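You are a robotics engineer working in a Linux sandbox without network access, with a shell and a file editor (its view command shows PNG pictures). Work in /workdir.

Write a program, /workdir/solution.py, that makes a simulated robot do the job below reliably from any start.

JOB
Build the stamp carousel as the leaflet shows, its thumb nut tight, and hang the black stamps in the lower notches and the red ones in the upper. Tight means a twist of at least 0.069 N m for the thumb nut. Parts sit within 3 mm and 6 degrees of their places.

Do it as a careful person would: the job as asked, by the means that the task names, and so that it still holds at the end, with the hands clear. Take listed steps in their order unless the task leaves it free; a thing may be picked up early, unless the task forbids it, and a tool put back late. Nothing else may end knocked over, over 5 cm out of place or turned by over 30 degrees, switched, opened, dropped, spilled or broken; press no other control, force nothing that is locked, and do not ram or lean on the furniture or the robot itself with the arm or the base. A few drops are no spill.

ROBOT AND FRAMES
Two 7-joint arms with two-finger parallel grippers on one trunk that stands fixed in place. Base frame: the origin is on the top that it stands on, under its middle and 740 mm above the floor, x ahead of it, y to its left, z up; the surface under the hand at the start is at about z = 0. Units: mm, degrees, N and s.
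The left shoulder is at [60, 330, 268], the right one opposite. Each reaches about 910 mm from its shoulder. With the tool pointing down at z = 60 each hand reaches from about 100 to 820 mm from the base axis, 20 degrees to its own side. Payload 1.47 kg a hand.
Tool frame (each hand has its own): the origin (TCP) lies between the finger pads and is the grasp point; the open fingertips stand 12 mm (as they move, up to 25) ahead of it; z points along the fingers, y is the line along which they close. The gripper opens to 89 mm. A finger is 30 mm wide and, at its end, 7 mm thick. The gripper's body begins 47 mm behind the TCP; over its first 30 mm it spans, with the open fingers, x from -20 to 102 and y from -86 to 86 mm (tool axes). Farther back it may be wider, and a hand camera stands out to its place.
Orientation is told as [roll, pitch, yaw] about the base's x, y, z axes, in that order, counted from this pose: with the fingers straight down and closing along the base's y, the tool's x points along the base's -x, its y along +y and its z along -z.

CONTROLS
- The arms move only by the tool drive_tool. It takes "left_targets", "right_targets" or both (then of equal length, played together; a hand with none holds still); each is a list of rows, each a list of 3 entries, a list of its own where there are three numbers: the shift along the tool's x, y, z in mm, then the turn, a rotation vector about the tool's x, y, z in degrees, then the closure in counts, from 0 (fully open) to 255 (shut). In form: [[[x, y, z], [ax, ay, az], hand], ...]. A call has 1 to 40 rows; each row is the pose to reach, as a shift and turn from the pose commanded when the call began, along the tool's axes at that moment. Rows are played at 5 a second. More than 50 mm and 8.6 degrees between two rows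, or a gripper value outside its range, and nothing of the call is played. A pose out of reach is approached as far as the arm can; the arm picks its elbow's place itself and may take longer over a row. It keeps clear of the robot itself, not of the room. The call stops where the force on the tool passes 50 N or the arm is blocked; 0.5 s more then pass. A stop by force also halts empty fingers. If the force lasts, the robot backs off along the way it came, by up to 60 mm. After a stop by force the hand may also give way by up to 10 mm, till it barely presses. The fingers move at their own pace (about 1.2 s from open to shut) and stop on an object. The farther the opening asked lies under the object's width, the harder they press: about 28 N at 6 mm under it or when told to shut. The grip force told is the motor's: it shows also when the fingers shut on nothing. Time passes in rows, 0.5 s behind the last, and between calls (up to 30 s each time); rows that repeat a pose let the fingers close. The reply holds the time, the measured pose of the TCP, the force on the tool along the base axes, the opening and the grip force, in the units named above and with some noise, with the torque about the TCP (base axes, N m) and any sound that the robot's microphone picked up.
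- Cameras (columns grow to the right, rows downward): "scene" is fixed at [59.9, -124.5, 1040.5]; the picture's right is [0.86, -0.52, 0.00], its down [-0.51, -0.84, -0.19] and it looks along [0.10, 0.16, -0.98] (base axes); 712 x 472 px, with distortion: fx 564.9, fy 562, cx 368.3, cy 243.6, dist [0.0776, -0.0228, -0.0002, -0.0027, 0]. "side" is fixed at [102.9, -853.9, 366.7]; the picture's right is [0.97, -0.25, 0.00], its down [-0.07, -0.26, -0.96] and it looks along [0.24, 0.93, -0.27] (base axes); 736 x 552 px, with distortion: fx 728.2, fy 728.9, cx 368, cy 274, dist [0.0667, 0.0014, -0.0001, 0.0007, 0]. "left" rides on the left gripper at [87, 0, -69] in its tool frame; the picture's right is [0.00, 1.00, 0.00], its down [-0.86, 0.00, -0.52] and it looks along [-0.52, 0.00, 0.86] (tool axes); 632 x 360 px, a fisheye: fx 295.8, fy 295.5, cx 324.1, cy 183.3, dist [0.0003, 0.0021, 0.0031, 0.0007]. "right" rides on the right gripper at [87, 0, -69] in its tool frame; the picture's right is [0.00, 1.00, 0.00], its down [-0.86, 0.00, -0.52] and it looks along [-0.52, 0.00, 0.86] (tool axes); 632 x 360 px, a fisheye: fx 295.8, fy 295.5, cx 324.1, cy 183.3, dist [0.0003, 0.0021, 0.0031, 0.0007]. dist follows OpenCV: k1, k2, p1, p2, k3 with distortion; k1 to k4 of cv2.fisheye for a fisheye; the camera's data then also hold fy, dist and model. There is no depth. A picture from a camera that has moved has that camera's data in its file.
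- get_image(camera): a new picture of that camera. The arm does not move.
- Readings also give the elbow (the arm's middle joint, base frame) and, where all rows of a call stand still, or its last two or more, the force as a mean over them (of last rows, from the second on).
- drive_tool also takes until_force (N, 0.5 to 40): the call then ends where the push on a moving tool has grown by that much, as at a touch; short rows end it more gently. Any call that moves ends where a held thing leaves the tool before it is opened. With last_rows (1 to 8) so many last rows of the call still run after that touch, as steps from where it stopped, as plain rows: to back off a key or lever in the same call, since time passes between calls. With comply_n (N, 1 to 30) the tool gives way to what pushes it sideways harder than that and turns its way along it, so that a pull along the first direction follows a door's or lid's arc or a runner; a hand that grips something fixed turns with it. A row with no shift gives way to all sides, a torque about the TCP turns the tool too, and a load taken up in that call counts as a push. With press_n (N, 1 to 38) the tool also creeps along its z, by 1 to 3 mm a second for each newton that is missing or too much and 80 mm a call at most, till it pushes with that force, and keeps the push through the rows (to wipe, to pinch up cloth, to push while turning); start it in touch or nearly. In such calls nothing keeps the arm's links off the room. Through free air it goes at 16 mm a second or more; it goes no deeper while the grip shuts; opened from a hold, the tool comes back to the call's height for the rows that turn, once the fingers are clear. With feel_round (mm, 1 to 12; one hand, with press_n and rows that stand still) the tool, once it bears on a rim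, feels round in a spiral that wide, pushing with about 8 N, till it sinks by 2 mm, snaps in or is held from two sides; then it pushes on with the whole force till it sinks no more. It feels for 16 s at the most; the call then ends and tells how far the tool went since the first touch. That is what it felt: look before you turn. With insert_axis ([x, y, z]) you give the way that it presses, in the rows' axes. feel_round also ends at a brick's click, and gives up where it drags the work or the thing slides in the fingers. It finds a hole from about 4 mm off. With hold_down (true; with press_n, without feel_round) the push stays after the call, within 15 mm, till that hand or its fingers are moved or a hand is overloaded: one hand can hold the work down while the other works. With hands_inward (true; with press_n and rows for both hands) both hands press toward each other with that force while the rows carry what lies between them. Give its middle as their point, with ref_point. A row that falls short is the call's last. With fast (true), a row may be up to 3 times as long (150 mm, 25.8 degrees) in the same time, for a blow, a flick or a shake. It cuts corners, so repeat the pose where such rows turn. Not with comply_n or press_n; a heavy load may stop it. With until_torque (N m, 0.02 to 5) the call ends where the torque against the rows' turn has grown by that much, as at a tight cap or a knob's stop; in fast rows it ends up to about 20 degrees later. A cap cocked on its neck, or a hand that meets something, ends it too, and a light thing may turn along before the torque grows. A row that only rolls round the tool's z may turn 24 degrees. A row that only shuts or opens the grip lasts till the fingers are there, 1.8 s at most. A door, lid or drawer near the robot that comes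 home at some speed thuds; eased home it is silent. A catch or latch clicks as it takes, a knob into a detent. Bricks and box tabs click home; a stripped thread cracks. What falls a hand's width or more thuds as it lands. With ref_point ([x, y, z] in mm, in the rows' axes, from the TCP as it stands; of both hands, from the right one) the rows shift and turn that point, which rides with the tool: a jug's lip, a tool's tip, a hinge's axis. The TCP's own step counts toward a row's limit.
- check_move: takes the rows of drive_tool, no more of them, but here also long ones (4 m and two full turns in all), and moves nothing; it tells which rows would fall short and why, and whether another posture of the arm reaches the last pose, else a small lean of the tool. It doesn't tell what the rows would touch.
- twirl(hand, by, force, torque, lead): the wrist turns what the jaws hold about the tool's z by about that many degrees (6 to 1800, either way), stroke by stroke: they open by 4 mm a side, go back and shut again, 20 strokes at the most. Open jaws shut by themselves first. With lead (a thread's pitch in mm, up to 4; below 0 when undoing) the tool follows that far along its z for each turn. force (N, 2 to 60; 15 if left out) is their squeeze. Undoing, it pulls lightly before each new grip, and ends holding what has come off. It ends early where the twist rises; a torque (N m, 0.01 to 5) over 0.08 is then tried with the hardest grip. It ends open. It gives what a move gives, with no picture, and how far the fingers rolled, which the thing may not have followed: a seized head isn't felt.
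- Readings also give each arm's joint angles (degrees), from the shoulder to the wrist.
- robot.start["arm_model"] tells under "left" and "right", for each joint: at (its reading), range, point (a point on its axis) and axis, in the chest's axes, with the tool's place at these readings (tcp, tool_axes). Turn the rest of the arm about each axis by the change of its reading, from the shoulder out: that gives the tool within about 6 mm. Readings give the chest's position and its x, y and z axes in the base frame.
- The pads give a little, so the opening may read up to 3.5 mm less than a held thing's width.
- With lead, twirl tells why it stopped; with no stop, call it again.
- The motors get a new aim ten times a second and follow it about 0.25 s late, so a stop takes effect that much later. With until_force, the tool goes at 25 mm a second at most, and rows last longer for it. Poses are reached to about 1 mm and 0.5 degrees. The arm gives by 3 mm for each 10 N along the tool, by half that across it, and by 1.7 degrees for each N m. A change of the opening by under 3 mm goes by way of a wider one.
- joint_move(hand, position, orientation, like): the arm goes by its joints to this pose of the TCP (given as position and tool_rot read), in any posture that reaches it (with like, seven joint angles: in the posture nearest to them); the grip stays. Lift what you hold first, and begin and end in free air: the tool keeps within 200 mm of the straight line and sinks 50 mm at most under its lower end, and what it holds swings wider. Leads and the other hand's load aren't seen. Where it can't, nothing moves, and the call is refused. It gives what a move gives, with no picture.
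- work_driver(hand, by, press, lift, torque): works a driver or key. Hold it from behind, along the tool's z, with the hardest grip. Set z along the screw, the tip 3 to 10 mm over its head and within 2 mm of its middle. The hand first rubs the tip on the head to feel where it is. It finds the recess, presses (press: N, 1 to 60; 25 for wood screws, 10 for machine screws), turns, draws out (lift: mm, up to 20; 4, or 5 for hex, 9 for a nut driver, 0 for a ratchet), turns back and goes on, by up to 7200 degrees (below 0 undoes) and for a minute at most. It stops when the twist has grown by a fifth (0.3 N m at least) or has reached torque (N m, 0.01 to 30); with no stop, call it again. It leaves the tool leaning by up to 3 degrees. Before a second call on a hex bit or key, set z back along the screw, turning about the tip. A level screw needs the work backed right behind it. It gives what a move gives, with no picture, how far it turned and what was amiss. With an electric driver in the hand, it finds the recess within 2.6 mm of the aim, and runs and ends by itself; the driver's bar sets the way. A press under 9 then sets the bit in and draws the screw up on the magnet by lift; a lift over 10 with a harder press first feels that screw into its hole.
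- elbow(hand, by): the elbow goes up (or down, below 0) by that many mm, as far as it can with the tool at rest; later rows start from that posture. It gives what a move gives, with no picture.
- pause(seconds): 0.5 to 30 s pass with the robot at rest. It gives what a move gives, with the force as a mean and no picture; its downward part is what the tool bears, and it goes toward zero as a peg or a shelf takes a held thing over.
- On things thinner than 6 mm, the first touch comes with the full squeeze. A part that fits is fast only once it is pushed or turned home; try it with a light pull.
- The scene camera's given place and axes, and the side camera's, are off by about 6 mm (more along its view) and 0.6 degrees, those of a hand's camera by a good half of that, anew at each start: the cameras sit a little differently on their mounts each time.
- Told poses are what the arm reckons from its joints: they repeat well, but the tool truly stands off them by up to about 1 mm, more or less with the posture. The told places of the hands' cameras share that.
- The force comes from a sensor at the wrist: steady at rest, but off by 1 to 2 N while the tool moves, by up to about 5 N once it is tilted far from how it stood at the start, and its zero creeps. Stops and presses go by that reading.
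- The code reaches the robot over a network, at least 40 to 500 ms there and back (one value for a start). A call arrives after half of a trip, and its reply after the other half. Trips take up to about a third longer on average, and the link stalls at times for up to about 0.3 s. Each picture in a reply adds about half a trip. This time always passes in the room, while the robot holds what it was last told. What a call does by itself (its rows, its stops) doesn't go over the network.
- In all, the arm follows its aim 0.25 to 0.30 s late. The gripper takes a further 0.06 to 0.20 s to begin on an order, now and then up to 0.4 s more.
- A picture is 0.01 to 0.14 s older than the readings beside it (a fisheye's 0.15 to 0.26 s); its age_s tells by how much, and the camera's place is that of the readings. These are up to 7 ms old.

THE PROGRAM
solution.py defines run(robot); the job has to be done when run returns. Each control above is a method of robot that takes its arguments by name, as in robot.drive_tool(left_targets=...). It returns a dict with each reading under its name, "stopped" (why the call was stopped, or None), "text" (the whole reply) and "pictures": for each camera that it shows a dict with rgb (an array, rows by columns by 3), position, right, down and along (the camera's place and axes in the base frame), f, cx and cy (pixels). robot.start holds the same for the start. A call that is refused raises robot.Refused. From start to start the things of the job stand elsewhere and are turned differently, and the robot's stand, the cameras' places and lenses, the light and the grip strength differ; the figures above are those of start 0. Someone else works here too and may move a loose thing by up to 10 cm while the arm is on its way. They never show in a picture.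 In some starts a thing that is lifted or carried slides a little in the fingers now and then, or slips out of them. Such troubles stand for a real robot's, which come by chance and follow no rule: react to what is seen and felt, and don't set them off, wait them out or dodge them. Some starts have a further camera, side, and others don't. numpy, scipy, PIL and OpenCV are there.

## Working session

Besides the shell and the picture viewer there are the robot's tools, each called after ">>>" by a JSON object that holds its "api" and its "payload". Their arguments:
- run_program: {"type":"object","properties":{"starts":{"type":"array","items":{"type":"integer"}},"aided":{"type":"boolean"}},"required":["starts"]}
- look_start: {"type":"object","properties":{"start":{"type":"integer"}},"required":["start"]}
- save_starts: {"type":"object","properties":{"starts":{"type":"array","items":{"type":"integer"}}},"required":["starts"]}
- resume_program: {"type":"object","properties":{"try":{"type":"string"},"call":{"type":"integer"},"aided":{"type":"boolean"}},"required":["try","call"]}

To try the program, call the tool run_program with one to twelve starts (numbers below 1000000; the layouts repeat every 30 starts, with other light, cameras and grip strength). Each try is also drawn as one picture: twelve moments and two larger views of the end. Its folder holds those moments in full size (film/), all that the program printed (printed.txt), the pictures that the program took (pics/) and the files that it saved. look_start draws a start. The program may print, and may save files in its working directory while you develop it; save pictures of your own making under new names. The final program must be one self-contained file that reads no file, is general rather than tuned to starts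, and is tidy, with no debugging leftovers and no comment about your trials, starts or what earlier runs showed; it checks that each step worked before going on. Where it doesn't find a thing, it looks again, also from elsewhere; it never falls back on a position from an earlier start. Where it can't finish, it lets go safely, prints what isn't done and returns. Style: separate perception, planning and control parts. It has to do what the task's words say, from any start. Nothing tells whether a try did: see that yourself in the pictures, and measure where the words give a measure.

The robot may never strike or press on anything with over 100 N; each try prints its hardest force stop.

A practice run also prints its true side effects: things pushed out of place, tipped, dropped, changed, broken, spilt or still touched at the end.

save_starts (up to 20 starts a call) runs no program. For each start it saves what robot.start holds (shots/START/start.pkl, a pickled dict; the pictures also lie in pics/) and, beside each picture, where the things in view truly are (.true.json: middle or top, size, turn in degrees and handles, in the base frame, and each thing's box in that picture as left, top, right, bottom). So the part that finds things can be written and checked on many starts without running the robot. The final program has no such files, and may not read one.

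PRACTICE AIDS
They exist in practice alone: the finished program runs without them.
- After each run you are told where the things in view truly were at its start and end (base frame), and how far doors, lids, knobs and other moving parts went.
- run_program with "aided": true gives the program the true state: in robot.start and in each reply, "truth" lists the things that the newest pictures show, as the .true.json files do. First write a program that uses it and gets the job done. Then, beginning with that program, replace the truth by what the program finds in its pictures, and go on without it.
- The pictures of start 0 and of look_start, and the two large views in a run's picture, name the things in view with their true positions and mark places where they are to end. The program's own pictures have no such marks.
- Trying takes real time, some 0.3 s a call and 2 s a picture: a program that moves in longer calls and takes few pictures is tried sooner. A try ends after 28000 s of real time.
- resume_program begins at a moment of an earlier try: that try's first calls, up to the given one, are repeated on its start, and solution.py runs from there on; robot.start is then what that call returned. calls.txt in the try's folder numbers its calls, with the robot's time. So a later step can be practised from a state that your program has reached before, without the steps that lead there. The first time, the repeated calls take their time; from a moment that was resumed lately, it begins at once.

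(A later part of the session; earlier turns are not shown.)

```bash
cd /workdir && cat src/b_vision.py
```

```text
# ======================================================================================
# Perception: outlines of the models are matched with edges in the pictures
# ======================================================================================

# Colours are counted relative to the board's. For each material: the mix of red, green and
# blue that falls across its outline, and by how much the same mix of logarithms falls.
EDGE_MIX = np.array([[-1, 0, 0], [0, 0, 1], [1, -1, 0], [1, 0, -1], [-1, 0, 1], [0, 1, 0], [-1, 0, 0]], np.float32)
EDGE_FALL = np.array([0.5, 0.2, 0.35, 0.15, 0.2, 0.35, 0.4], np.float32)
EDGE_WORTH = np.array([1, 1, 1, 1, 0.5, 0.6, 3])


def ramp(value, zero, one):
    return np.clip((value - zero) / (one - zero), 0, 1)


class View:
    """A picture with its camera's model and place."""

    def __init__(self, picture, eye=None, axes=None):
        self.rgb = cv2.GaussianBlur(picture['rgb'].astype(np.float32), (0, 0), 0.7)
        self.eye, self.axes = camera_place(picture) if eye is None else (eye, axes)
        self.focal = np.array([picture['f'], picture.get('fy', picture['f'])])
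        self.centre = np.array([picture['cx'], picture['cy']])
        self.dist = np.array(picture.get('dist', np.zeros(5)), float)
        self.fisheye = picture.get('model') == 'fisheye'
        rim = cv2.GaussianBlur(self.rgb.max(2), (0, 0), 2) < 4
        self.blocked = cv2.dilate(rim.astype(np.float32), np.ones((9, 9)))
        self.image = self.looks = None

    def shift(self, twist):
        """Corrects the camera's place by a shift and a turn in its own axes."""
        self.eye, self.axes = self.eye + self.axes @ twist[:3], self.axes @ rotation(twist[3:])

    def project(self, points):
        q, k = (points - self.eye) @ self.axes, self.dist
        if self.fisheye:
            r = np.hypot(q[..., 0], q[..., 1]) + 1e-9
            t = np.arctan2(r, q[..., 2])
            t2 = np.minimum(t * t, 2.0)
            flat = q[..., :2] * (t / r * (1 + t2 * np.polyval(k[3::-1], t2)))[..., None]
        else:
            flat = q[..., :2] / np.maximum(q[..., 2:], 1.0)
            x, y = flat[..., 0], flat[..., 1]
            r2 = np.minimum(x * x + y * y, 1.5)
            flat = flat * (1 + r2 * np.polyval(k[[4, 1, 0]], r2))[..., None] + np.stack(
                [2 * k[2] * x * y + k[3] * (r2 + 2 * x * x),
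                 2 * k[3] * x * y + k[2] * (r2 + 2 * y * y)], -1)
        return (flat * self.focal + self.centre).astype(np.float32)

    def sample(self, image, points):
        """The image's values at a 2-d array of points; NaN outside the picture."""
        return cv2.remap(image, self.project(points), None, cv2.INTER_LINEAR, borderValue=(np.nan,) * 4)

    def block(self, corners):
        """Leaves out the part of the picture that a convex body covers."""
        cv2.fillConvexPoly(self.blocked, cv2.convexHull(self.project(corners).astype(np.int32)), 1)

    def colour_of(self, board):
        points = board.grid(8, -10)[None]
        return np.median(self.sample(self.rgb, points)[self.sample(self.blocked, points) == 0], 0)

    def balance(self, board_colour):
        """Prepares, for each material, how like it each pixel is and its edge measure."""
        self.image = np.where(self.blocked[..., None] > 0, np.nan, self.rgb / board_colour).astype(np.float32)
        logs = np.log(self.image + 0.03)
        level, redness, warmth = logs[..., 0], logs[..., 0] - logs[..., 1], logs[..., 0] - logs[..., 2]
        likeness = {DARK: ramp(level, -0.4, -0.7) * ramp(redness, 0.45, 0.3),
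                    WHITE: ramp(warmth, -0.1, -0.25) * ramp(level, -0.9, -0.5),
                    RED: ramp(redness, 0.25, 0.45),
                    WOOD: ramp(warmth, 0.03, 0.12) * ramp(redness, 0.45, 0.3) * ramp(level, -1.5, -1.1),
                    STEEL: ramp(warmth, -0.05, -0.2) * ramp(level, -1.1, -0.7),
                    BRASS: ramp(warmth, 0.0, 0.15) * ramp(level, -0.9, -0.5),
                    GREY: ramp(level, -0.05, -0.3) * ramp(warmth, 0.0, -0.1)}
        self.looks = [np.dstack([likeness[m], logs @ EDGE_MIX[m] / EDGE_FALL[m]]).astype(np.float32)
                      for m in MATERIALS]


def camera_place(picture):
    u, _, v = np.linalg.svd(np.array([picture[k] for k in ('right', 'down', 'along')], float).T)
    return np.array(picture['position'], float), u @ v


class HandCamera:
    """A camera on a gripper. How it sits there is told only roughly, and is measured on the parts."""

    def __init__(self, picture, position, axes):
        eye, turn = camera_place(picture)
        self.eye, self.axes, self.board_colour = (eye - position) @ axes, axes.T @ turn, None

    def view(self, picture, position, axes, gap, board):
        view = View(picture, position + axes @ self.eye, axes @ self.axes)
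        for hull in finger_hulls(gap):
            view.block(position + hull @ axes.T)
        if board is not None:
            if self.board_colour is None:
                self.board_colour = view.colour_of(board)
            view.balance(self.board_colour)
        return view

    def calibrate(self, things, views, reaches):
        """Corrects the camera's mount, the views and the places of the upright things together."""
        freedoms = [freedom([6, 6, 0], [0, 0, 4 if thing.shape.notches else 0]) for thing in things]
        fitted, twist = refine(things, freedoms, views, reaches=reaches, calibrate=True)
        self.eye, self.axes = self.eye + self.axes @ twist[:3], self.axes @ rotation(twist[3:])
        for thing, fit in zip(things, fitted):
            thing.become(fit)


def find_board(view):
    """The largest warm-coloured patch on the table in front of the robot, or None."""
    points = MAP + UP * BOARD_TOP
    rgb = np.nan_to_num(view.sample(view.rgb, points)) + 3
    warmth = np.log(rgb[..., 0] / rgb[..., 2])
    lit = (rgb.min(2) > 25) & (abs(points[..., :2] - [360, 0]) < [280, 520]).all(2)
    if not lit.any():
        return None
    wood = lit & (warmth > np.percentile(warmth[lit], 30) + 0.3)
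    wood = cv2.morphologyEx(wood.astype(np.uint8), cv2.MORPH_OPEN, np.ones((2, 2)))
    count, labels, stats, _ = cv2.connectedComponentsWithStats(wood)
    if count < 2:
        return None
    patch = points[labels == 1 + stats[1:, cv2.CC_STAT_AREA].argmax()]
    centre, size, angle = cv2.minAreaRect(patch[:, :2].astype(np.float32))
    if min(size) < 180 or max(size) < 500:
        return None
    angle = 90 + wrap(angle + (90 if size[1] > size[0] else 0) - 90, 180)
    board = Board(np.array([*centre, BOARD_TOP]), rotation(UP * angle), np.array(sorted(size)[::-1]) / 2)
    bare = bare_table(view, board)
    board.verge = MAP_STEP * (distance_transform_edt(~bare) - distance_transform_edt(bare))
    return board


def bare_table(view, board):
    """Which points of the map are on the board, or on the table round it with nothing unknown on it."""
    red, green, blue = np.log(view.sample(cv2.GaussianBlur(view.rgb, (0, 0), 1), MAP) + 3).transpose(2, 0, 1)
    colour, outside = np.dstack([green, red - blue, red - green]), board.beyond(MAP)
    change = colour - np.nanmedian(colour[(outside > 12) & (outside < 30)], 0)
    like = ((change > [-0.9, -0.06, -0.06]) & (change < [0.3, 0.06, 0.06])).all(2)
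    patches, _ = label(binary_opening(binary_closing(like | (outside < 15)), np.ones((9, 9))))
    at_mast = (norm(MAP) < 130) & (MAP[..., 0] > -30)
    return binary_erosion(patches == np.median(patches[outside < 0])) | (outside < 25) | at_mast


def crossed(thing, points, eye, through=False):
    """For each point and piece of the thing: does the sight line to the point cross the piece?"""
    start = thing.local(eye)
    way = thing.local(points) - start
    radius, bottom, top = thing.shape.bounds.T
    rise = np.where(abs(way[:, 2:]) < 1e-6, 1e-6, way[:, 2:])
    a, b = (bottom - start[2]) / rise, (top - start[2]) / rise
    first = np.maximum(np.minimum(a, b), 0)
    last = np.minimum(np.maximum(a, b), 9 if through else 0.999)
    nearest = -(way[:, :2] @ start[:2]) / (dot(way[:, :2], way[:, :2]) + 1e-9)
    along = np.clip(nearest[:, None], first, last)
    return (first < last) & (norm(start[:2] + along[..., None] * way[:, None, :2]) < radius)


def visible_outline(thing, view, others=()):
    """Points, outward normals and materials of the outline that nothing known hides."""
    points, normals, materials, pieces = thing.shape.outline(thing.local(view.eye))
    points, normals = thing.origin + points @ thing.axes.T, normals @ thing.axes.T
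    alike = materials[:, None] == thing.shape.materials
    hidden = crossed(thing, points, view.eye) | alike & crossed(thing, points + normals, view.eye, True)
    keep = ~(hidden & (pieces[:, None] != np.arange(len(thing.shape.bounds)))).any(1)
    for other in others:
        keep &= ~crossed(other, points, view.eye).any(1)
    return points[keep], normals[keep], materials[keep]


def match_streak(sleeve, views, others, shifts):
    """A lying sleeve mirrors its ground at the edges, but shows as a bright grey streak of its own length."""
    spine = sleeve.at(np.r_[np.linspace(4, sleeve.shape.height - 4, 8), -11, sleeve.shape.height + 11][:, None])
    found, counted = np.zeros((2, len(shifts), len(spine)))
    for view in views:
        across = np.array([-12, 12, -6, -3, 0, 3, 6])[:, None] * unit(np.cross(sleeve.axis, view.eye - sleeve.middle))
        probes = (spine[:, None] + across).reshape(-1, 3) + shifts[:, None]
        bright = view.sample(view.looks[WHITE], probes)[..., 1].reshape(len(shifts), len(spine), -1)
        grey = view.sample(view.looks[STEEL], probes)[..., 0].reshape(bright.shape)[..., 2:].max(2)
        core = bright[..., 2:].max(2)
        fit = grey * np.tanh(np.maximum(core - bright[..., :2].max(2), 0) / 1.5)
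        fit[:, 8:] = np.tanh(np.maximum(core[:, [0, 7]] - core[:, 8:], 0) / 1.5)
        for other in others:
            fit[:, crossed(other, spine, view.eye).any(1)] = np.nan
        found, counted = found + np.nan_to_num(fit), counted + ~np.isnan(fit)
    body, ends = (found[:, part].sum(1) / (counted[:, part].sum(1) + 0.01) for part in (slice(8), slice(8, None)))
    return body * (0.2 + 0.8 * ends) * ramp(counted.sum(1), 0, 9), 6 * counted.sum(1)


def match(thing, views, others=(), shifts=np.zeros((1, 3)), slack=0.0, most=200):
    """How well the thing, at each shift, shows in the views (0 to 1) and how much of it is in view."""
    if thing.shape is SLEEVE and thing.lying:
        return match_streak(thing, views, others, shifts)
    found, counted = np.zeros((2, len(shifts), len(MATERIALS)))
    for view in views:
        points, normals, materials = visible_outline(thing, view, others)
        across = normals * np.maximum(1.6 * norm(points - view.eye) / view.focal[0], 1.2 + slack)[:, None]
        for m in np.unique(materials):
            chosen = np.flatnonzero(materials == m)
            every = -(-len(chosen) // most)
            chosen = chosen[::every]
            inside, outside = (view.sample(view.looks[m], points[chosen] + side * across[chosen] + shifts[:, None])
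                               for side in (-1, 1))
            fit = inside[..., 0] * np.clip(inside[..., 1] - outside[..., 1], 0, 1)
            found[:, m] += every * np.nansum(fit, 1)
            counted[:, m] += every * (~np.isnan(fit)).sum(1)
    weights = EDGE_WORTH / (counted + 12)
    return (found * weights).sum(1) / (counted * weights + 0.01).sum(1), counted.sum(1)


def measure_edges(view, points, normals, materials, reach):
    """For each outline point: its edge's distance outward (pixels), the edge's contrast, mm per pixel."""
    pixel = norm(points - view.eye) / view.focal[0]
    steps = np.arange(-reach - 1.5, reach + 1.6, 0.5)
    probes = points[:, None] + (pixel[:, None] * steps)[..., None] * normals[:, None]
    profile = dot(view.sample(view.image, probes), EDGE_MIX[materials][:, None])
    fall = np.nan_to_num(profile[:, :-4] - profile[:, 4:], nan=-1.0)
    best = np.clip(fall.argmax(1), 1, fall.shape[1] - 2)
    a, b, c = (fall[np.arange(len(best)), best + k] for k in (-1, 0, 1))
    peak = steps[best + 2] + 0.5 * np.clip(0.5 * (a - c) / np.minimum(a - 2 * b + c, -1e-6), -1, 1)
    whole = ~np.isnan(profile[:, 2 * reach - 2:2 * reach + 9]).any(1) & (np.minimum(a, c) > -1)
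    return peak, np.where(whole & (b >= a) & (b >= c), b, 0), pixel


def freedom(shift, turn=(0, 0, 0), azimuth=0.0):
    """A pose's likely errors as a matrix; the axes run along the azimuth, to its left and up."""
    return np.kron(np.eye(2), rotation(UP * azimuth)) * np.r_[shift, turn]


def refine(things, freedoms, views, others=(), reaches=(6, 4, 2, 2), calibrate=False):
    """Fits the things to the edges in the views. Returns them and the correction of the camera's mount.

    With calibrate, the views are corrected too: by the mount that they share and a little each.
    """
    freedoms = list(freedoms)
    if calibrate:
        freedoms += [freedom([0.3] * 3, [0.08] * 3)] * len(views) + [freedom([3] * 3, [0.4] * 3)]
    state, fitted = np.zeros((len(freedoms), 6)), list(things)
    for reach in reaches:
        rows, gaps, weights = [np.zeros((0, state.size))], [], []
        for (k, view), (index, thing) in itertools.product(enumerate(views), enumerate(fitted)):
            rest = [t for t in (*fitted, *others) if t is not thing]
            points, normals, materials = visible_outline(thing, view, rest)
            if len(points) == 0:
                continue
            gap, contrast, pixel = measure_edges(view, points, normals, materials, reach)
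            row = np.zeros((len(points), *state.shape))
            lever = np.radians(np.cross(points - thing.middle, normals))
            row[:, index] = np.c_[normals, lever] @ freedoms[index]
            for slot in (len(things) + k, -1) if calibrate else ():
                lever = np.radians(np.cross(points - view.eye, normals))
                row[:, slot] = -np.c_[normals @ view.axes, lever @ view.axes] @ freedoms[slot]
            rows.append(row.reshape(len(points), -1) / pixel[:, None])
            gaps.extend(gap)
            weights.extend(ramp(contrast, 0.03, 0.18))
        rows, gaps, weights = np.vstack(rows), np.array(gaps), np.array(weights)
        step = np.zeros(state.size)
        for spread in np.geomspace(reach, max(reach / 4, 0.6), 6):
            trust = weights / (1 + ((gaps - rows @ step) / spread) ** 2) ** 2
            step = np.linalg.solve((rows.T * trust) @ rows + np.eye(state.size),
                                   rows.T @ (trust * gaps) - state.ravel())
        step = step.reshape(state.shape)
        state += step
        fitted = [thing.moved(*np.split(free @ s, 2)) for thing, free, s in zip(things, freedoms, state)]
        for slot, view in enumerate(views if calibrate else (), len(things)):
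            view.shift(freedoms[slot] @ step[slot] + freedoms[-1] @ step[-1])
    return fitted, (freedoms[-1] @ state[-1] if calibrate else None)


GONE, SEEN, SURE = 0.2, 0.5, 0.62


def best_yaw(disc, views, others):
    half = 180 / disc.shape.notches[0]
    return max((disc.moved(0, disc.axis * yaw) for yaw in np.arange(-half, half, 2.0)),
               key=lambda turned: match(turned, views, others, slack=0.5)[0][0])


def centre_on_streak(sleeve, views, others):
    shifts, turns = np.mgrid[-8:9:2, -8:9:2, 0:1].reshape(3, -1).T, np.arange(-15, 16, 5)
    for _ in range(2):
        worth = np.array([match(sleeve.moved(0, UP * turn), views, others, shifts)[0] for turn in turns]) ** 10 + 1e-20
        sleeve = sleeve.moved(worth.sum(0) @ shifts / worth.sum(), UP * (worth.sum(1) @ turns) / worth.sum())
    return sleeve


def settle(thing, views, others=(), fallen=False):
    """Fits a part that rests about where it is said to; returns it and how well it shows.

    After a fall, a part that seems to stand may lean on something.
    """
    if thing.shape is SLEEVE and thing.lying:
        thing = centre_on_streak(thing, views, others)
        return thing, match(thing, views, others)[0][0]
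    tipping = freedom([5, 5, 4], [6, 6, 4])
    if thing.on_end or thing.shape is SLEEVE:
        free = freedom([5, 5, 0], [0, 0, 4 if thing.shape.notches else 0])
    elif thing.lying:
        free = freedom([5, 5, 1.5 * len(views) - 1], [0, 3 * len(views), 10], azimuth_of(thing.axis))
    else:
        free = tipping * min(len(views), 3) / 3
    (thing,), _ = refine([thing], [free], views, others)
    if thing.lean < UPRIGHT:
        thing.axes = leaning(thing.yaw, 0)
    score = match(thing, views, others)[0][0]
    if fallen and thing.lean < UPRIGHT and thing.shape is not SLEEVE and len(views) > 1:
        (tipped,), _ = refine([thing], [tipping], views, others)
        if tipped.lean > UPRIGHT + 1 and match(tipped, views, others)[0][0] > score - 0.04:
            return settle(tipped, views, others)
    return thing, score


def lean_on_peg(world, thing):
    """Only the top of a standing sleeve shows. If that is a little beside a peg, the sleeve is cocked on it."""
    for peg in world.pegs if thing.shape is SLEEVE and not thing.lying else ():
        up = thing.at(SLEEVE.height) - peg.middle
        if 6 < norm(up[:2]) < 31:
            axes = leaning(azimuth_of(up), np.degrees(np.arcsin(norm(up[:2]) / SLEEVE.height)))
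            return Thing(SLEEVE, peg.middle, axes)
    return thing


def rest_poses(shape, fallen):
    """The ways a part can rest with its middle over the origin."""
    for lean, height in [(0, shape.height / 2), *(shape.rests if fallen else ())]:
        for azimuth in np.linspace(0, 360, 1 + int(30 * np.sin(np.radians(lean))), endpoint=False):
            axes = leaning(azimuth, lean)
            yield Thing(shape, UP * height - axes[:, 2] * shape.height / 2, axes)


def own_outline(thing, view, others):
    """The share of the outline that is in plain view, and not in front of a known part of like colour."""
    points, normals, materials = visible_outline(thing, view)
    hidden = view.sample(view.blocked, points[None])[0] != 0
    borrowed, on_white = np.zeros((2, len(points)), bool)
    for other in others:
        colours = np.where(other.shape.materials == GREY, DARK, other.shape.materials)
        behind = crossed(other, points - 2 * normals, view.eye, True)
        hidden |= (crossed(other, points, view.eye) | crossed(other, points + 3 * normals, view.eye)).any(1)
        borrowed |= (behind & (materials[:, None] == colours)).any(1)
        on_white |= (behind & (colours == WHITE)).any(1)
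    return np.mean(~hidden & (on_white | ~borrowed))


def credit(thing, views, others):
    """How far the find of a fallen part can be believed: it should show for itself, and in two views."""
    confirmed = sum(match(thing, [view], others)[0][0] > 0.8 * SEEN for view in views) > 1
    return ramp(sum(own_outline(thing, view, others) for view in views), 0.2, 0.7) * (1 if confirmed else 0.8)


def search(shape, views, places, others=(), fallen=False, count=1):
    """Parts of that shape that seem to rest on any of the places, each with how well it shows."""
    _, tiles = np.unique(places // [48, 48, 40], axis=0, return_inverse=True)
    guesses = []
    for tile in range(tiles.max() + 1):
        spots = places[tiles.ravel() == tile]
        centre = spots.mean(0)
        for pose in rest_poses(shape, fallen):
            scores, _ = match(pose.moved(centre), views, shifts=spots - centre, slack=1.2, most=20)
            guesses.append((scores.max(), pose.moved(spots[scores.argmax()])))
    results = []
    for score, guess in sorted(guesses, key=lambda g: -g[0]):
        if score < SEEN / 2 or len(results) >= 2 * count + 8:
            break
        if overlaps(guess, [*others, *STAND]) or any(norm(guess.origin - t.origin) < 8 for t, _ in results):
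            continue
        if shape.notches:
            guess = best_yaw(guess, views, others)
        thing, score = settle(guess, views, others, fallen)
        results.append((thing, score * (credit(thing, views, others) if fallen else 1)))
    return sorted((result for result in results if result[1] > SEEN), key=lambda result: -result[1])


def overlaps(thing, others):
    core = np.vstack([thing.skin, thing.at(np.linspace(0, thing.shape.height, 12)[:, None])])
    for other in others:
        if norm(other.middle - thing.middle) < 200:
            depth = -distance_to(other, core)
            if depth.max() > 6 or (depth > 0).mean() > 0.3 or norm(other.middle - thing.middle) < 15:
                return True
    return False


def in_view(thing, views, others):
    """Whether enough of the thing's outline would show to judge if it is there."""
    return match(thing, views, others)[1][0] > 40


def fit_along(thing, views, others, drops, free):
    """Fits an upright part whose height is in doubt; returns it and how well it shows."""
    shifts = -UP * np.array(drops, float)[:, None]
    thing = thing.moved(shifts[match(thing, views, others, shifts, slack=0.3)[0].argmax()])
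    if thing.shape.notches:
        thing = best_yaw(thing, views, others)
    (thing,), _ = refine([thing], [freedom([free, free, 4], [0, 0, 5 if thing.shape.notches else 0])],
                         views, others, reaches=(6, 4, 2))
    return thing, match(thing, views, others)[0][0]


def fit_carousel(world, views, tolerance=0.0):
    """Whether the views show the carousel; it is moved if they show it farther off than the tolerance."""
    mark, others = world.landmark, world.things(world.landmark)
    fitted, score = settle(mark, views, others)
    if mark.shape.notches and len(views) > 1:
        fitted, score = settle(best_yaw(fitted, views, others), views, others)
    if score > 0.8 * SEEN and norm(fitted.skin - mark.skin).max() > tolerance:
        world.move_carousel(fitted)
    return score > 0.8 * SEEN


def fit_upper_disc(world, views):
    """The upper disc can turn on the post until the nut is tight."""
    disc = world.discs.get(SMALL_DISC)
    if disc is not None:
        fitted, score = fit_along(disc, views, world.things(disc), [0], 0.3)
        if score > 0.8 * SEEN:
            disc.axes = fitted.axes


def part_on_post(world, views):
    """The next part of the stack if it shows in its seat, else None; the nut may be still on top of its thread."""
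    seat = world.next_seat()
    thing, score = fit_along(seat, views, world.things(), range(-15 if seat.shape is NUT else -1, 2), 0.3)
    if score > 0.8 * SEEN:
        return Thing(thing.shape, thing.origin if seat.shape is NUT else seat.origin, thing.axes)
    return None


def stamp_in(world, notch, views):
    """The stamp that hangs anywhere along the notch, or None."""
    seat = world.seat_in(notch)
    places = seat.origin + heading(seat.yaw) * np.arange(0, 20, 2.0)[:, None]
    others = [thing for thing in world.things(world.hung.get(notch)) if thing.shape is seat.shape or thing in world.tower]
    guess = seat.moved(places[match(seat, views, others, places - seat.origin, slack=0.5)[0].argmax()] - seat.origin)
    stamp, score = settle(guess, views, others)
    return stamp if score > 0.8 * SEEN else None


def align_board(world, view):
    """Moves the board by as much as the view that it was found in is off at the foot."""
    view.balance(view.colour_of(world.board))
    for foot, _ in search(FOOT, [view], world.post + np.mgrid[-28:29:4, -28:29:4, 0:1].reshape(3, -1).T)[:1]:
        view.eye = view.eye + world.post - foot.origin
        world.board = find_board(view) or world.board


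def check_notches(world, views):
    for notch in world.notches:
        if in_view(world.seat_in(notch), views, world.things(world.hung.get(notch))):
            stamp = stamp_in(world, notch, views)
            world.hung.pop(notch, None)
            if stamp is not None:
                world.hung[notch] = stamp


def check_loose(world, views, centre, radius):
    """Forgets the loose parts near a point that aren't where they were, and refits the others."""
    for thing in list(world.loose):
        others = world.things(thing)
        if norm((thing.middle - centre)[:2]) < radius and in_view(thing, views, others):
            fitted, score = settle(thing, views, others, fallen=True)
            if score - distrust(world, fitted) > SEEN:
                thing.become(lean_on_peg(world, fitted))
            else:
                world.loose.remove(thing)


def distrust(world, thing):
    return 0.08 * len(world.misses(thing))


def adopt(world, finds, bar):
    """Takes the clearest finds for the parts that are missing."""
    for thing, score in sorted(finds, key=lambda find: distrust(world, find[0]) - find[1]):
        if score - distrust(world, thing) > bar and world.missing(thing.shape) and not overlaps(thing, world.things() + STAND):
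            (world.tower if thing.shape is FOOT else world.loose).append(lean_on_peg(world, thing))


def find_missing(world, views, places, shapes, bar, fallen=False):
    """Adopts the missing parts that show better than the bar; returns the fainter finds too."""
    finds = []
    for shape in shapes:
        if world.missing(shape):
            finds += search(shape, views, places, world.things(), fallen, world.missing(shape))
            adopt(world, finds, bar)
    return finds
```

```bash
cd /workdir && cat src/d_control.py; cat devwrap.py; cat tmp/fault1.py
```

```text
# ======================================================================================
# Control: one arm with its gripper, force sensor and camera
# ======================================================================================

class Setback(Exception):
    """A step did not go as planned."""


class Blocked(Setback):
    """The hand did not get where it was sent."""


class Arm:
    """Every move is reckoned from the measured pose, and is checked against it afterwards."""

    def __init__(self, robot, side):
        self.robot, self.side, self.reply = robot, side, robot.start
        self.chain = Chain(robot.start['arm_model'][side], robot.start['chest position'], SIGNS[side])
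        self.camera = HandCamera(robot.start['pictures'][side], self.position, self.axes)
        self.opening, self.held, self.makeshift = 89.0, None, False
        self.trail = [self.pose]   # its last few stops since it came down from free air

    def reading(self, name):
        return np.array(self.reply[f'{self.side}_{name}'], float)

    @property
    def position(self):
        return self.reading('position')

    @property
    def axes(self):
        return Rotation.from_euler('xyz', self.reading('tool_rot'), degrees=True).as_matrix() * [-1, 1, -1]

    @property
    def pose(self):
        _, y, z = self.axes.T
        rough = self.chain.azimuth(self.reading('joint angles'))
        azimuth = rough + wrap(azimuth_of(y) - 90 - rough)
        return np.r_[self.position, azimuth, np.degrees(np.arctan2(z @ heading(azimuth), -z[2]))]

    @property
    def low(self):
        return self.position[2] < SAFE_HEIGHT - 5

    @property
    def gap(self):
        return float(self.reading('finger_gap'))

    @property
    def load(self):
        """The held part in the base frame."""
        return self.held.carried(self.position, self.axes)

    def _targets(self, path=None, still=0):
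        closure = int(np.clip(round((88.8 - self.opening) / 0.349), 0, 255))
        rows = [[[0, 0, 0], [0, 0, 0], closure]] * still
        for pose in () if path is None else path:
            turn = Rotation.from_matrix(self.axes.T @ tool_axes(pose)).as_rotvec(degrees=True)
            rows.append([((pose[:3] - self.position) @ self.axes).tolist(), turn.tolist(), closure])
        return {f'{self.side}_targets': rows}

    def _call(self, control, **arguments):
        """Runs a control and tells whether it was stopped."""
        try:
            self.reply = control(**arguments)
        except self.robot.Refused as refusal:
            raise Setback(f'a move was refused: {refusal}') from None
        earlier = [pose for pose in self.trail[-5:] if norm(pose - self.pose) > 8 and self.low]
        self.trail = [*earlier, self.pose]
        if self.held is not None and ('left the tool' in (self.reply['stopped'] or '') or not self.grips(self.held)):
            name, self.held = self.held.shape.name, None
            raise Setback(f'the {name} slipped out of the fingers')
        return bool(self.reply['stopped'])

    def grips(self, thing):
        return self.gap > 5 if self.makeshift else abs(self.gap - GRIPS[thing.shape].width) < 4

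    def _expect(self, pose):
        error = self.pose - pose
        if norm(error[:3]) > 6 or norm(wrap(error[3:])) > 4:
            raise Blocked(f'the {self.side} hand did not get where it was sent')

    def reaches(self, poses):
        path = spread([self.pose, *poses], 150, 45)
        try:
            return 'every row is in reach' in self.robot.check_move(**self._targets(path[:40]))['text']
        except self.robot.Refused:
            return False

    def move(self, *poses, step=40):
        """Goes through the poses in free air."""
        path = spread([self.pose, *poses], step, 8)
        for part in np.array_split(path, -(-len(path) // 40)):
            self._call(self.robot.drive_tool, **self._targets(part))
            self._expect(part[-1])

    def hop(self, pose):
        """Goes to a high pose by the joints, which brings the elbow back upright."""
        angles = Rotation.from_matrix(tool_axes(pose) * [-1, 1, -1]).as_euler('xyz', degrees=True)
        with contextlib.suppress(Setback):
            self._call(self.robot.joint_move, hand=self.side, position=pose[:3].tolist(),
                       orientation=angles.tolist(), like=self.chain.posture(pose).tolist())
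            return True
        with contextlib.suppress(Blocked):
            if self.reaches([pose]):
                self.move(pose)
                return True
        return False

    def touch(self, pose, force):
        """Goes slowly toward the pose and tells whether something stopped it.

        The sensor errs while the tool moves, so a stop counts only if it comes again at the same place.
        """
        for attempt in range(5):
            before = self.position
            if not self._call(self.robot.drive_tool, **self._targets(spread([self.pose, pose], 10, 4)),
                              until_force=force):
                self._expect(pose)
                return False
            if attempt and norm(self.position - before) < 1.5:
                break
        return True

    def feel_for_hole(self, radius):
        self._call(self.robot.drive_tool, **self._targets(still=3), press_n=4, feel_round=radius,
                   insert_axis=(-UP @ self.axes).tolist())

    def rest(self):
        self._call(self.robot.pause, seconds=0.5)

    def look(self, board):
        self.rest()
        picture = self.robot.get_image(camera=self.side)['pictures'][self.side]
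        return self.camera.view(picture, self.position, self.axes, self.gap, board)

    def set_opening(self, opening):
        self.held, self.makeshift = None, False
        if abs(opening - self.opening) > 1:
            self.opening = opening
            self._call(self.robot.drive_tool, **self._targets(still=3))

    def grasp(self, thing, grasp):
        """Shuts the fingers on the part, which they draw to their middle."""
        self.set_opening(0 if grasp.makeshift else GRIPS[thing.shape].width - 7)
        self.makeshift = grasp.makeshift
        if not self.grips(thing):
            raise Setback(f'the fingers did not find the {thing.shape.name}')
        held = thing.within(self.position, self.axes)
        self.held = held.moved([0, grasp.pad[1] - held.at(grasp.height)[1], 0])

    def twirl(self, degrees, torque):
        """Screws on what is between the fingers and tells whether the twist rose to the torque."""
        self.held = None
        stopped = self._call(self.robot.twirl, hand=self.side, by=degrees, force=15, torque=torque, lead=THREAD_PITCH)
        self.opening = self.gap
        return stopped

    def twist(self, torque):
        """Turns the held nut on in small steps and tells whether it bore the torque twice running.

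        It presses down meanwhile, so that the light foot does not turn along.
        """
        self.rest()
        slack, borne = self.reading('torque')[2], [0.0]
        while len(borne) < 18 and min(borne[-2:]) < torque:
            self._call(self.robot.drive_tool, **self._targets([self.pose - [0, 0, 0, 2.5, 0]] * 4), press_n=8)
            borne.append(self.reading('torque')[2] - slack)
        return min(borne[-2:]) >= torque


# ---------------- dev wrapper (not part of the final program)
import sys as _sys, pickle as _pickle, time as _time, traceback as _tb
_SH={'foot':FOOT,'sleeve':SLEEVE,'large':LARGE_DISC,'small':SMALL_DISC,'nut':NUT,'black':BLACK_STAMP,'red':RED_STAMP}
def _f(v,n=1): return ','.join(f'{x:.{n}f}' for x in np.ravel(v))
def _tag():
    return '>'.join(fr.name for fr in _tb.extract_stack() if fr.name in Job.__dict__ and fr.name not in('run','look','<lambda>'))
def _pack(t): return None if t is None else (t.shape.name,t.origin.copy(),t.axes.copy())
def _snap(job):
    w=job.world
    if w is None: return None
    return dict(board=(w.board.centre,w.board.axes,w.board.half,w.board.verge),loose=[_pack(t) for t in w.loose],tower=[_pack(t) for t in w.tower],
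                hung={(n[0].name,n[1]):_pack(t) for n,t in w.hung.items()},pegs=[_pack(t) for t in w.pegs],tight=job.tight,
                arms={s:dict(eye=a.camera.eye,axes=a.camera.axes,white=a.camera.board_colour,held=_pack(a.held),opening=a.opening,
                             reply={k:v for k,v in a.reply.items() if k.startswith(s)}) for s,a in job.arms.items()})
class _Proxy:
    def __init__(s,robot):
        s.r=robot; s.start=robot.start; s.Refused=robot.Refused; s.job=None; s.T={}; s.n=0; s.truth=None; s.t=0
    def __getattr__(s,name):
        def call(**kw):
            s.n+=1
            try: r=(FAULT and FAULT(s,name,kw)) or getattr(s.r,name)(**kw)
            except s.Refused as e: print(s.n,name,'REFUSED',str(e)[:200]); raise
            if name=='get_image':
                s.truth=r.get('truth'); s.T[len(s.T)]=dict(n=s.n,tag=_tag(),cam=kw['camera'],truth=s.truth,state=_snap(s.job)); print(s.n,'IMAGE',len(s.T)-1,_tag())
            elif name=='check_move':
                if 'every row is in reach' not in r['text']: print(s.n,'check NO',r['text'][:200].replace('\n',' '))
            elif name!='pause':
                side=kw.get('hand') or ('left' if 'left_targets' in kw else 'right'); a=s.job.arms[side]; old=a.reply; a.reply=r; s.t=r['time_s']
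                ex=[l[:150] for l in r['text'].split('\n') if not l.startswith(('time_s','left_','right_','chest','left joints','right joints')) and 'changed by as much' not in l]
                print(s.n,r['time_s'],side[0],name[:5],*[f'{k}={v}' for k,v in kw.items() if k in('until_force','feel_round','by')],_f(a.pose),'F',_f(r[side+'_contact_force']),'Tz',r[side+'_torque'][2],'g',a.gap,'q',_f(r[side+'_joint angles'],0),'STOP' if r['stopped'] else '',*ex); a.reply=old
            return r
        return call
def _err(P,t):
    c=[x for x in P.truth or [] if [k for k in _SH if k in x['name']] and _SH[[k for k in _SH if k in x['name']][0]] is t.shape]
    if not c: return f'{t.shape.name[:5]}@{_f(t.middle)} l{t.lean:.0f}'
    x=min(c,key=lambda x:norm(x['centre']-t.middle)); e=t.middle-x['centre']
    return f"{t.shape.name[:5]} e={_f(e)}"+(f" y{wrap(t.yaw-x['yaw'],360/t.shape.notches[0]):.1f}" if t.shape.notches else '')+(f" l{t.lean:.0f}/{x['tilt']}" if max(t.lean,x['tilt'])>2 else '')
def _odd(P,t):
    return t.lean>2 or abs(t.origin[2]-8)>2 or min([norm(x['centre']-t.middle) for x in P.truth or []]+[99])>2.5
def _after(P,name,what):
    fn=getattr(Job,name)
    def g(self,*a,**k):
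        r=fn(self,*a,**k); print('  #',name,' | '.join(_err(P,t) for t in what(self,*a) if t is not None)); return r
    setattr(Job,name,g)
_run=run
def run(robot):
    out=_sys.stdout; _sys.stdout=open('log.txt','w',buffering=1); P=_Proxy(robot); t0=_time.time(); c0=_time.process_time()
    init=Job.__init__
    def _init(self,r): P.job=self; init(self,r)
    Job.__init__=_init
    for n,w in (('survey',lambda j:j.world.things()),('take_stock',lambda j,*a:[t for t in j.world.loose if _odd(P,t)]),('measure_carousel',lambda j:[j.world.tower[0],*j.world.discs.values()]),('confirm',lambda j,t,v:[t]),
                ('sight_load',lambda j:[j.arm.load]),('sight_nut',lambda j,v:j.world.tower[-1:]),('slide_home',lambda j,n:[j.world.hung[n],j.world.seat_in(n)]),('inspect',lambda j:j.world.carousel)): _after(P,n,w)
    for n in ('settle','fit_along'):
        def mk(fn,n):
            def g(*a,**k):
                t,sc=fn(*a,**k); who=_sys._getframe(1).f_code.co_name
                if who!='search' and (who!='check_loose' or sc<.6): print('   score',who,t.shape.name[:5],f'{sc:.2f}')
                return t,sc
            return g
        globals()[n]=mk(globals()[n],n)
    _ch=Job.choose
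    def choose(self,t,G):
        g=_ch(self,t,G); print('  > choose',t.shape.name,_f(t.middle,0),f'lean {t.lean:.0f} az {azimuth_of(t.axis):.0f}',g and f'az {g.azimuth:.0f} tilt {g.tilt:.0f} h {g.height:.0f} open {g.opening:.0f} {"MAKESHIFT" if g.makeshift else ""} way {_f(g.way[-1],0)}'); return g
    Job.choose=choose
    _ad=adopt
    def _adopt(w,finds,bar):
        old=w.things(); _ad(w,finds,bar)
        if P.job.unsurveyed: return
        for t,sc in finds:
            if t not in old and not getattr(t,'told',0)==bar: t.told=bar; print('  > find','TAKEN' if t in w.things() else 'left ',f'{sc:.2f}',_f(t.middle,0),_err(P,t))
    globals()['adopt']=_adopt
    _ts=Job.take_stock
    def take_stock(self,near):
        _ts(self,near); print('  > truth',[(x['name'][:5],x['centre'],x['tilt'],x['yaw']) for x in P.truth or [] if x['tilt']>2])
    Job.take_stock=take_stock
    try: _run(P)
    except Exception: _tb.print_exc(file=_sys.stdout)
    finally:
        _pickle.dump(P.T,open('truth.pkl','wb')); _sys.stdout.close(); _sys.stdout=out
        L=open('log.txt').read().split('\n'); print(f'sim {P.t} real {_time.time()-t0:.0f} cpu {_time.process_time()-c0:.0f} calls {P.n}; setbacks:',sum(l.startswith('Setback') for l in L),[l[9:45] for l in L if l.startswith('Setback') and 'slipped' not in l][:5],L[-2][:200])
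FAULT=None
MOST_STEPS, MOST_SETBACKS = 120, 24
_F={}
def FAULT(P,name,kw):
    arm=P.job.arm
    if not _F:
        seed=int(abs(P.start['left_position'][0]*10+P.start['right_position'][1]*1000))+SEED; rng=np.random.default_rng(seed)
        _F.update(rng=rng,stack=rng.random()<STACKY,cur=None,last=False,drops=0); print('FAULT mode stack' if _F['stack'] else 'FAULT mode stamps')
    if name!='drive_tool' or arm is None or arm.held is None: return None
    tag=_tag(); rng=_F['rng']
    if tag.endswith('fetch>pick'):
        stamp='stamp' in arm.held.shape.name
        p=(0.12 if stamp else 0.65) if _F['stack'] else (0.65 if stamp else 0)
        go=rng.random()<p and not _F['last'] and _F['drops']<6; _F['last']=go
        _F['cur']=rng.choice(['travel','travel','travel','end']) if go else None
        return None
    if not _F['cur'] or 'set_down' in tag or 'tighten' in tag: return None
    if not (tag.endswith('travel') if _F['cur']=='travel' else tag.endswith(('slide_home','lower_onto_post'))): return None
    key=[k for k in kw if k.endswith('targets')][0]; rows=kw[key]; k=int(rng.integers(len(rows) if _F['cur']=='travel' else min(len(rows),4))); c=rows[0][2]
    rows=rows+[rows[-1]]*4; rows=rows[:k]+[[a,b,max(c-70,0)] for a,b,_ in rows[k:k+4]]
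    _F['cur']=None; _F['drops']+=1
    P.r.drive_tool(**{key:rows[:40]}); r=P.r.drive_tool(**{key:[[[0,0,0],[0,0,0],c]]*3}); print('FAULT drop',arm.held.shape.name,tag,k)
    return r
SEED=5; STACKY=0.35
```

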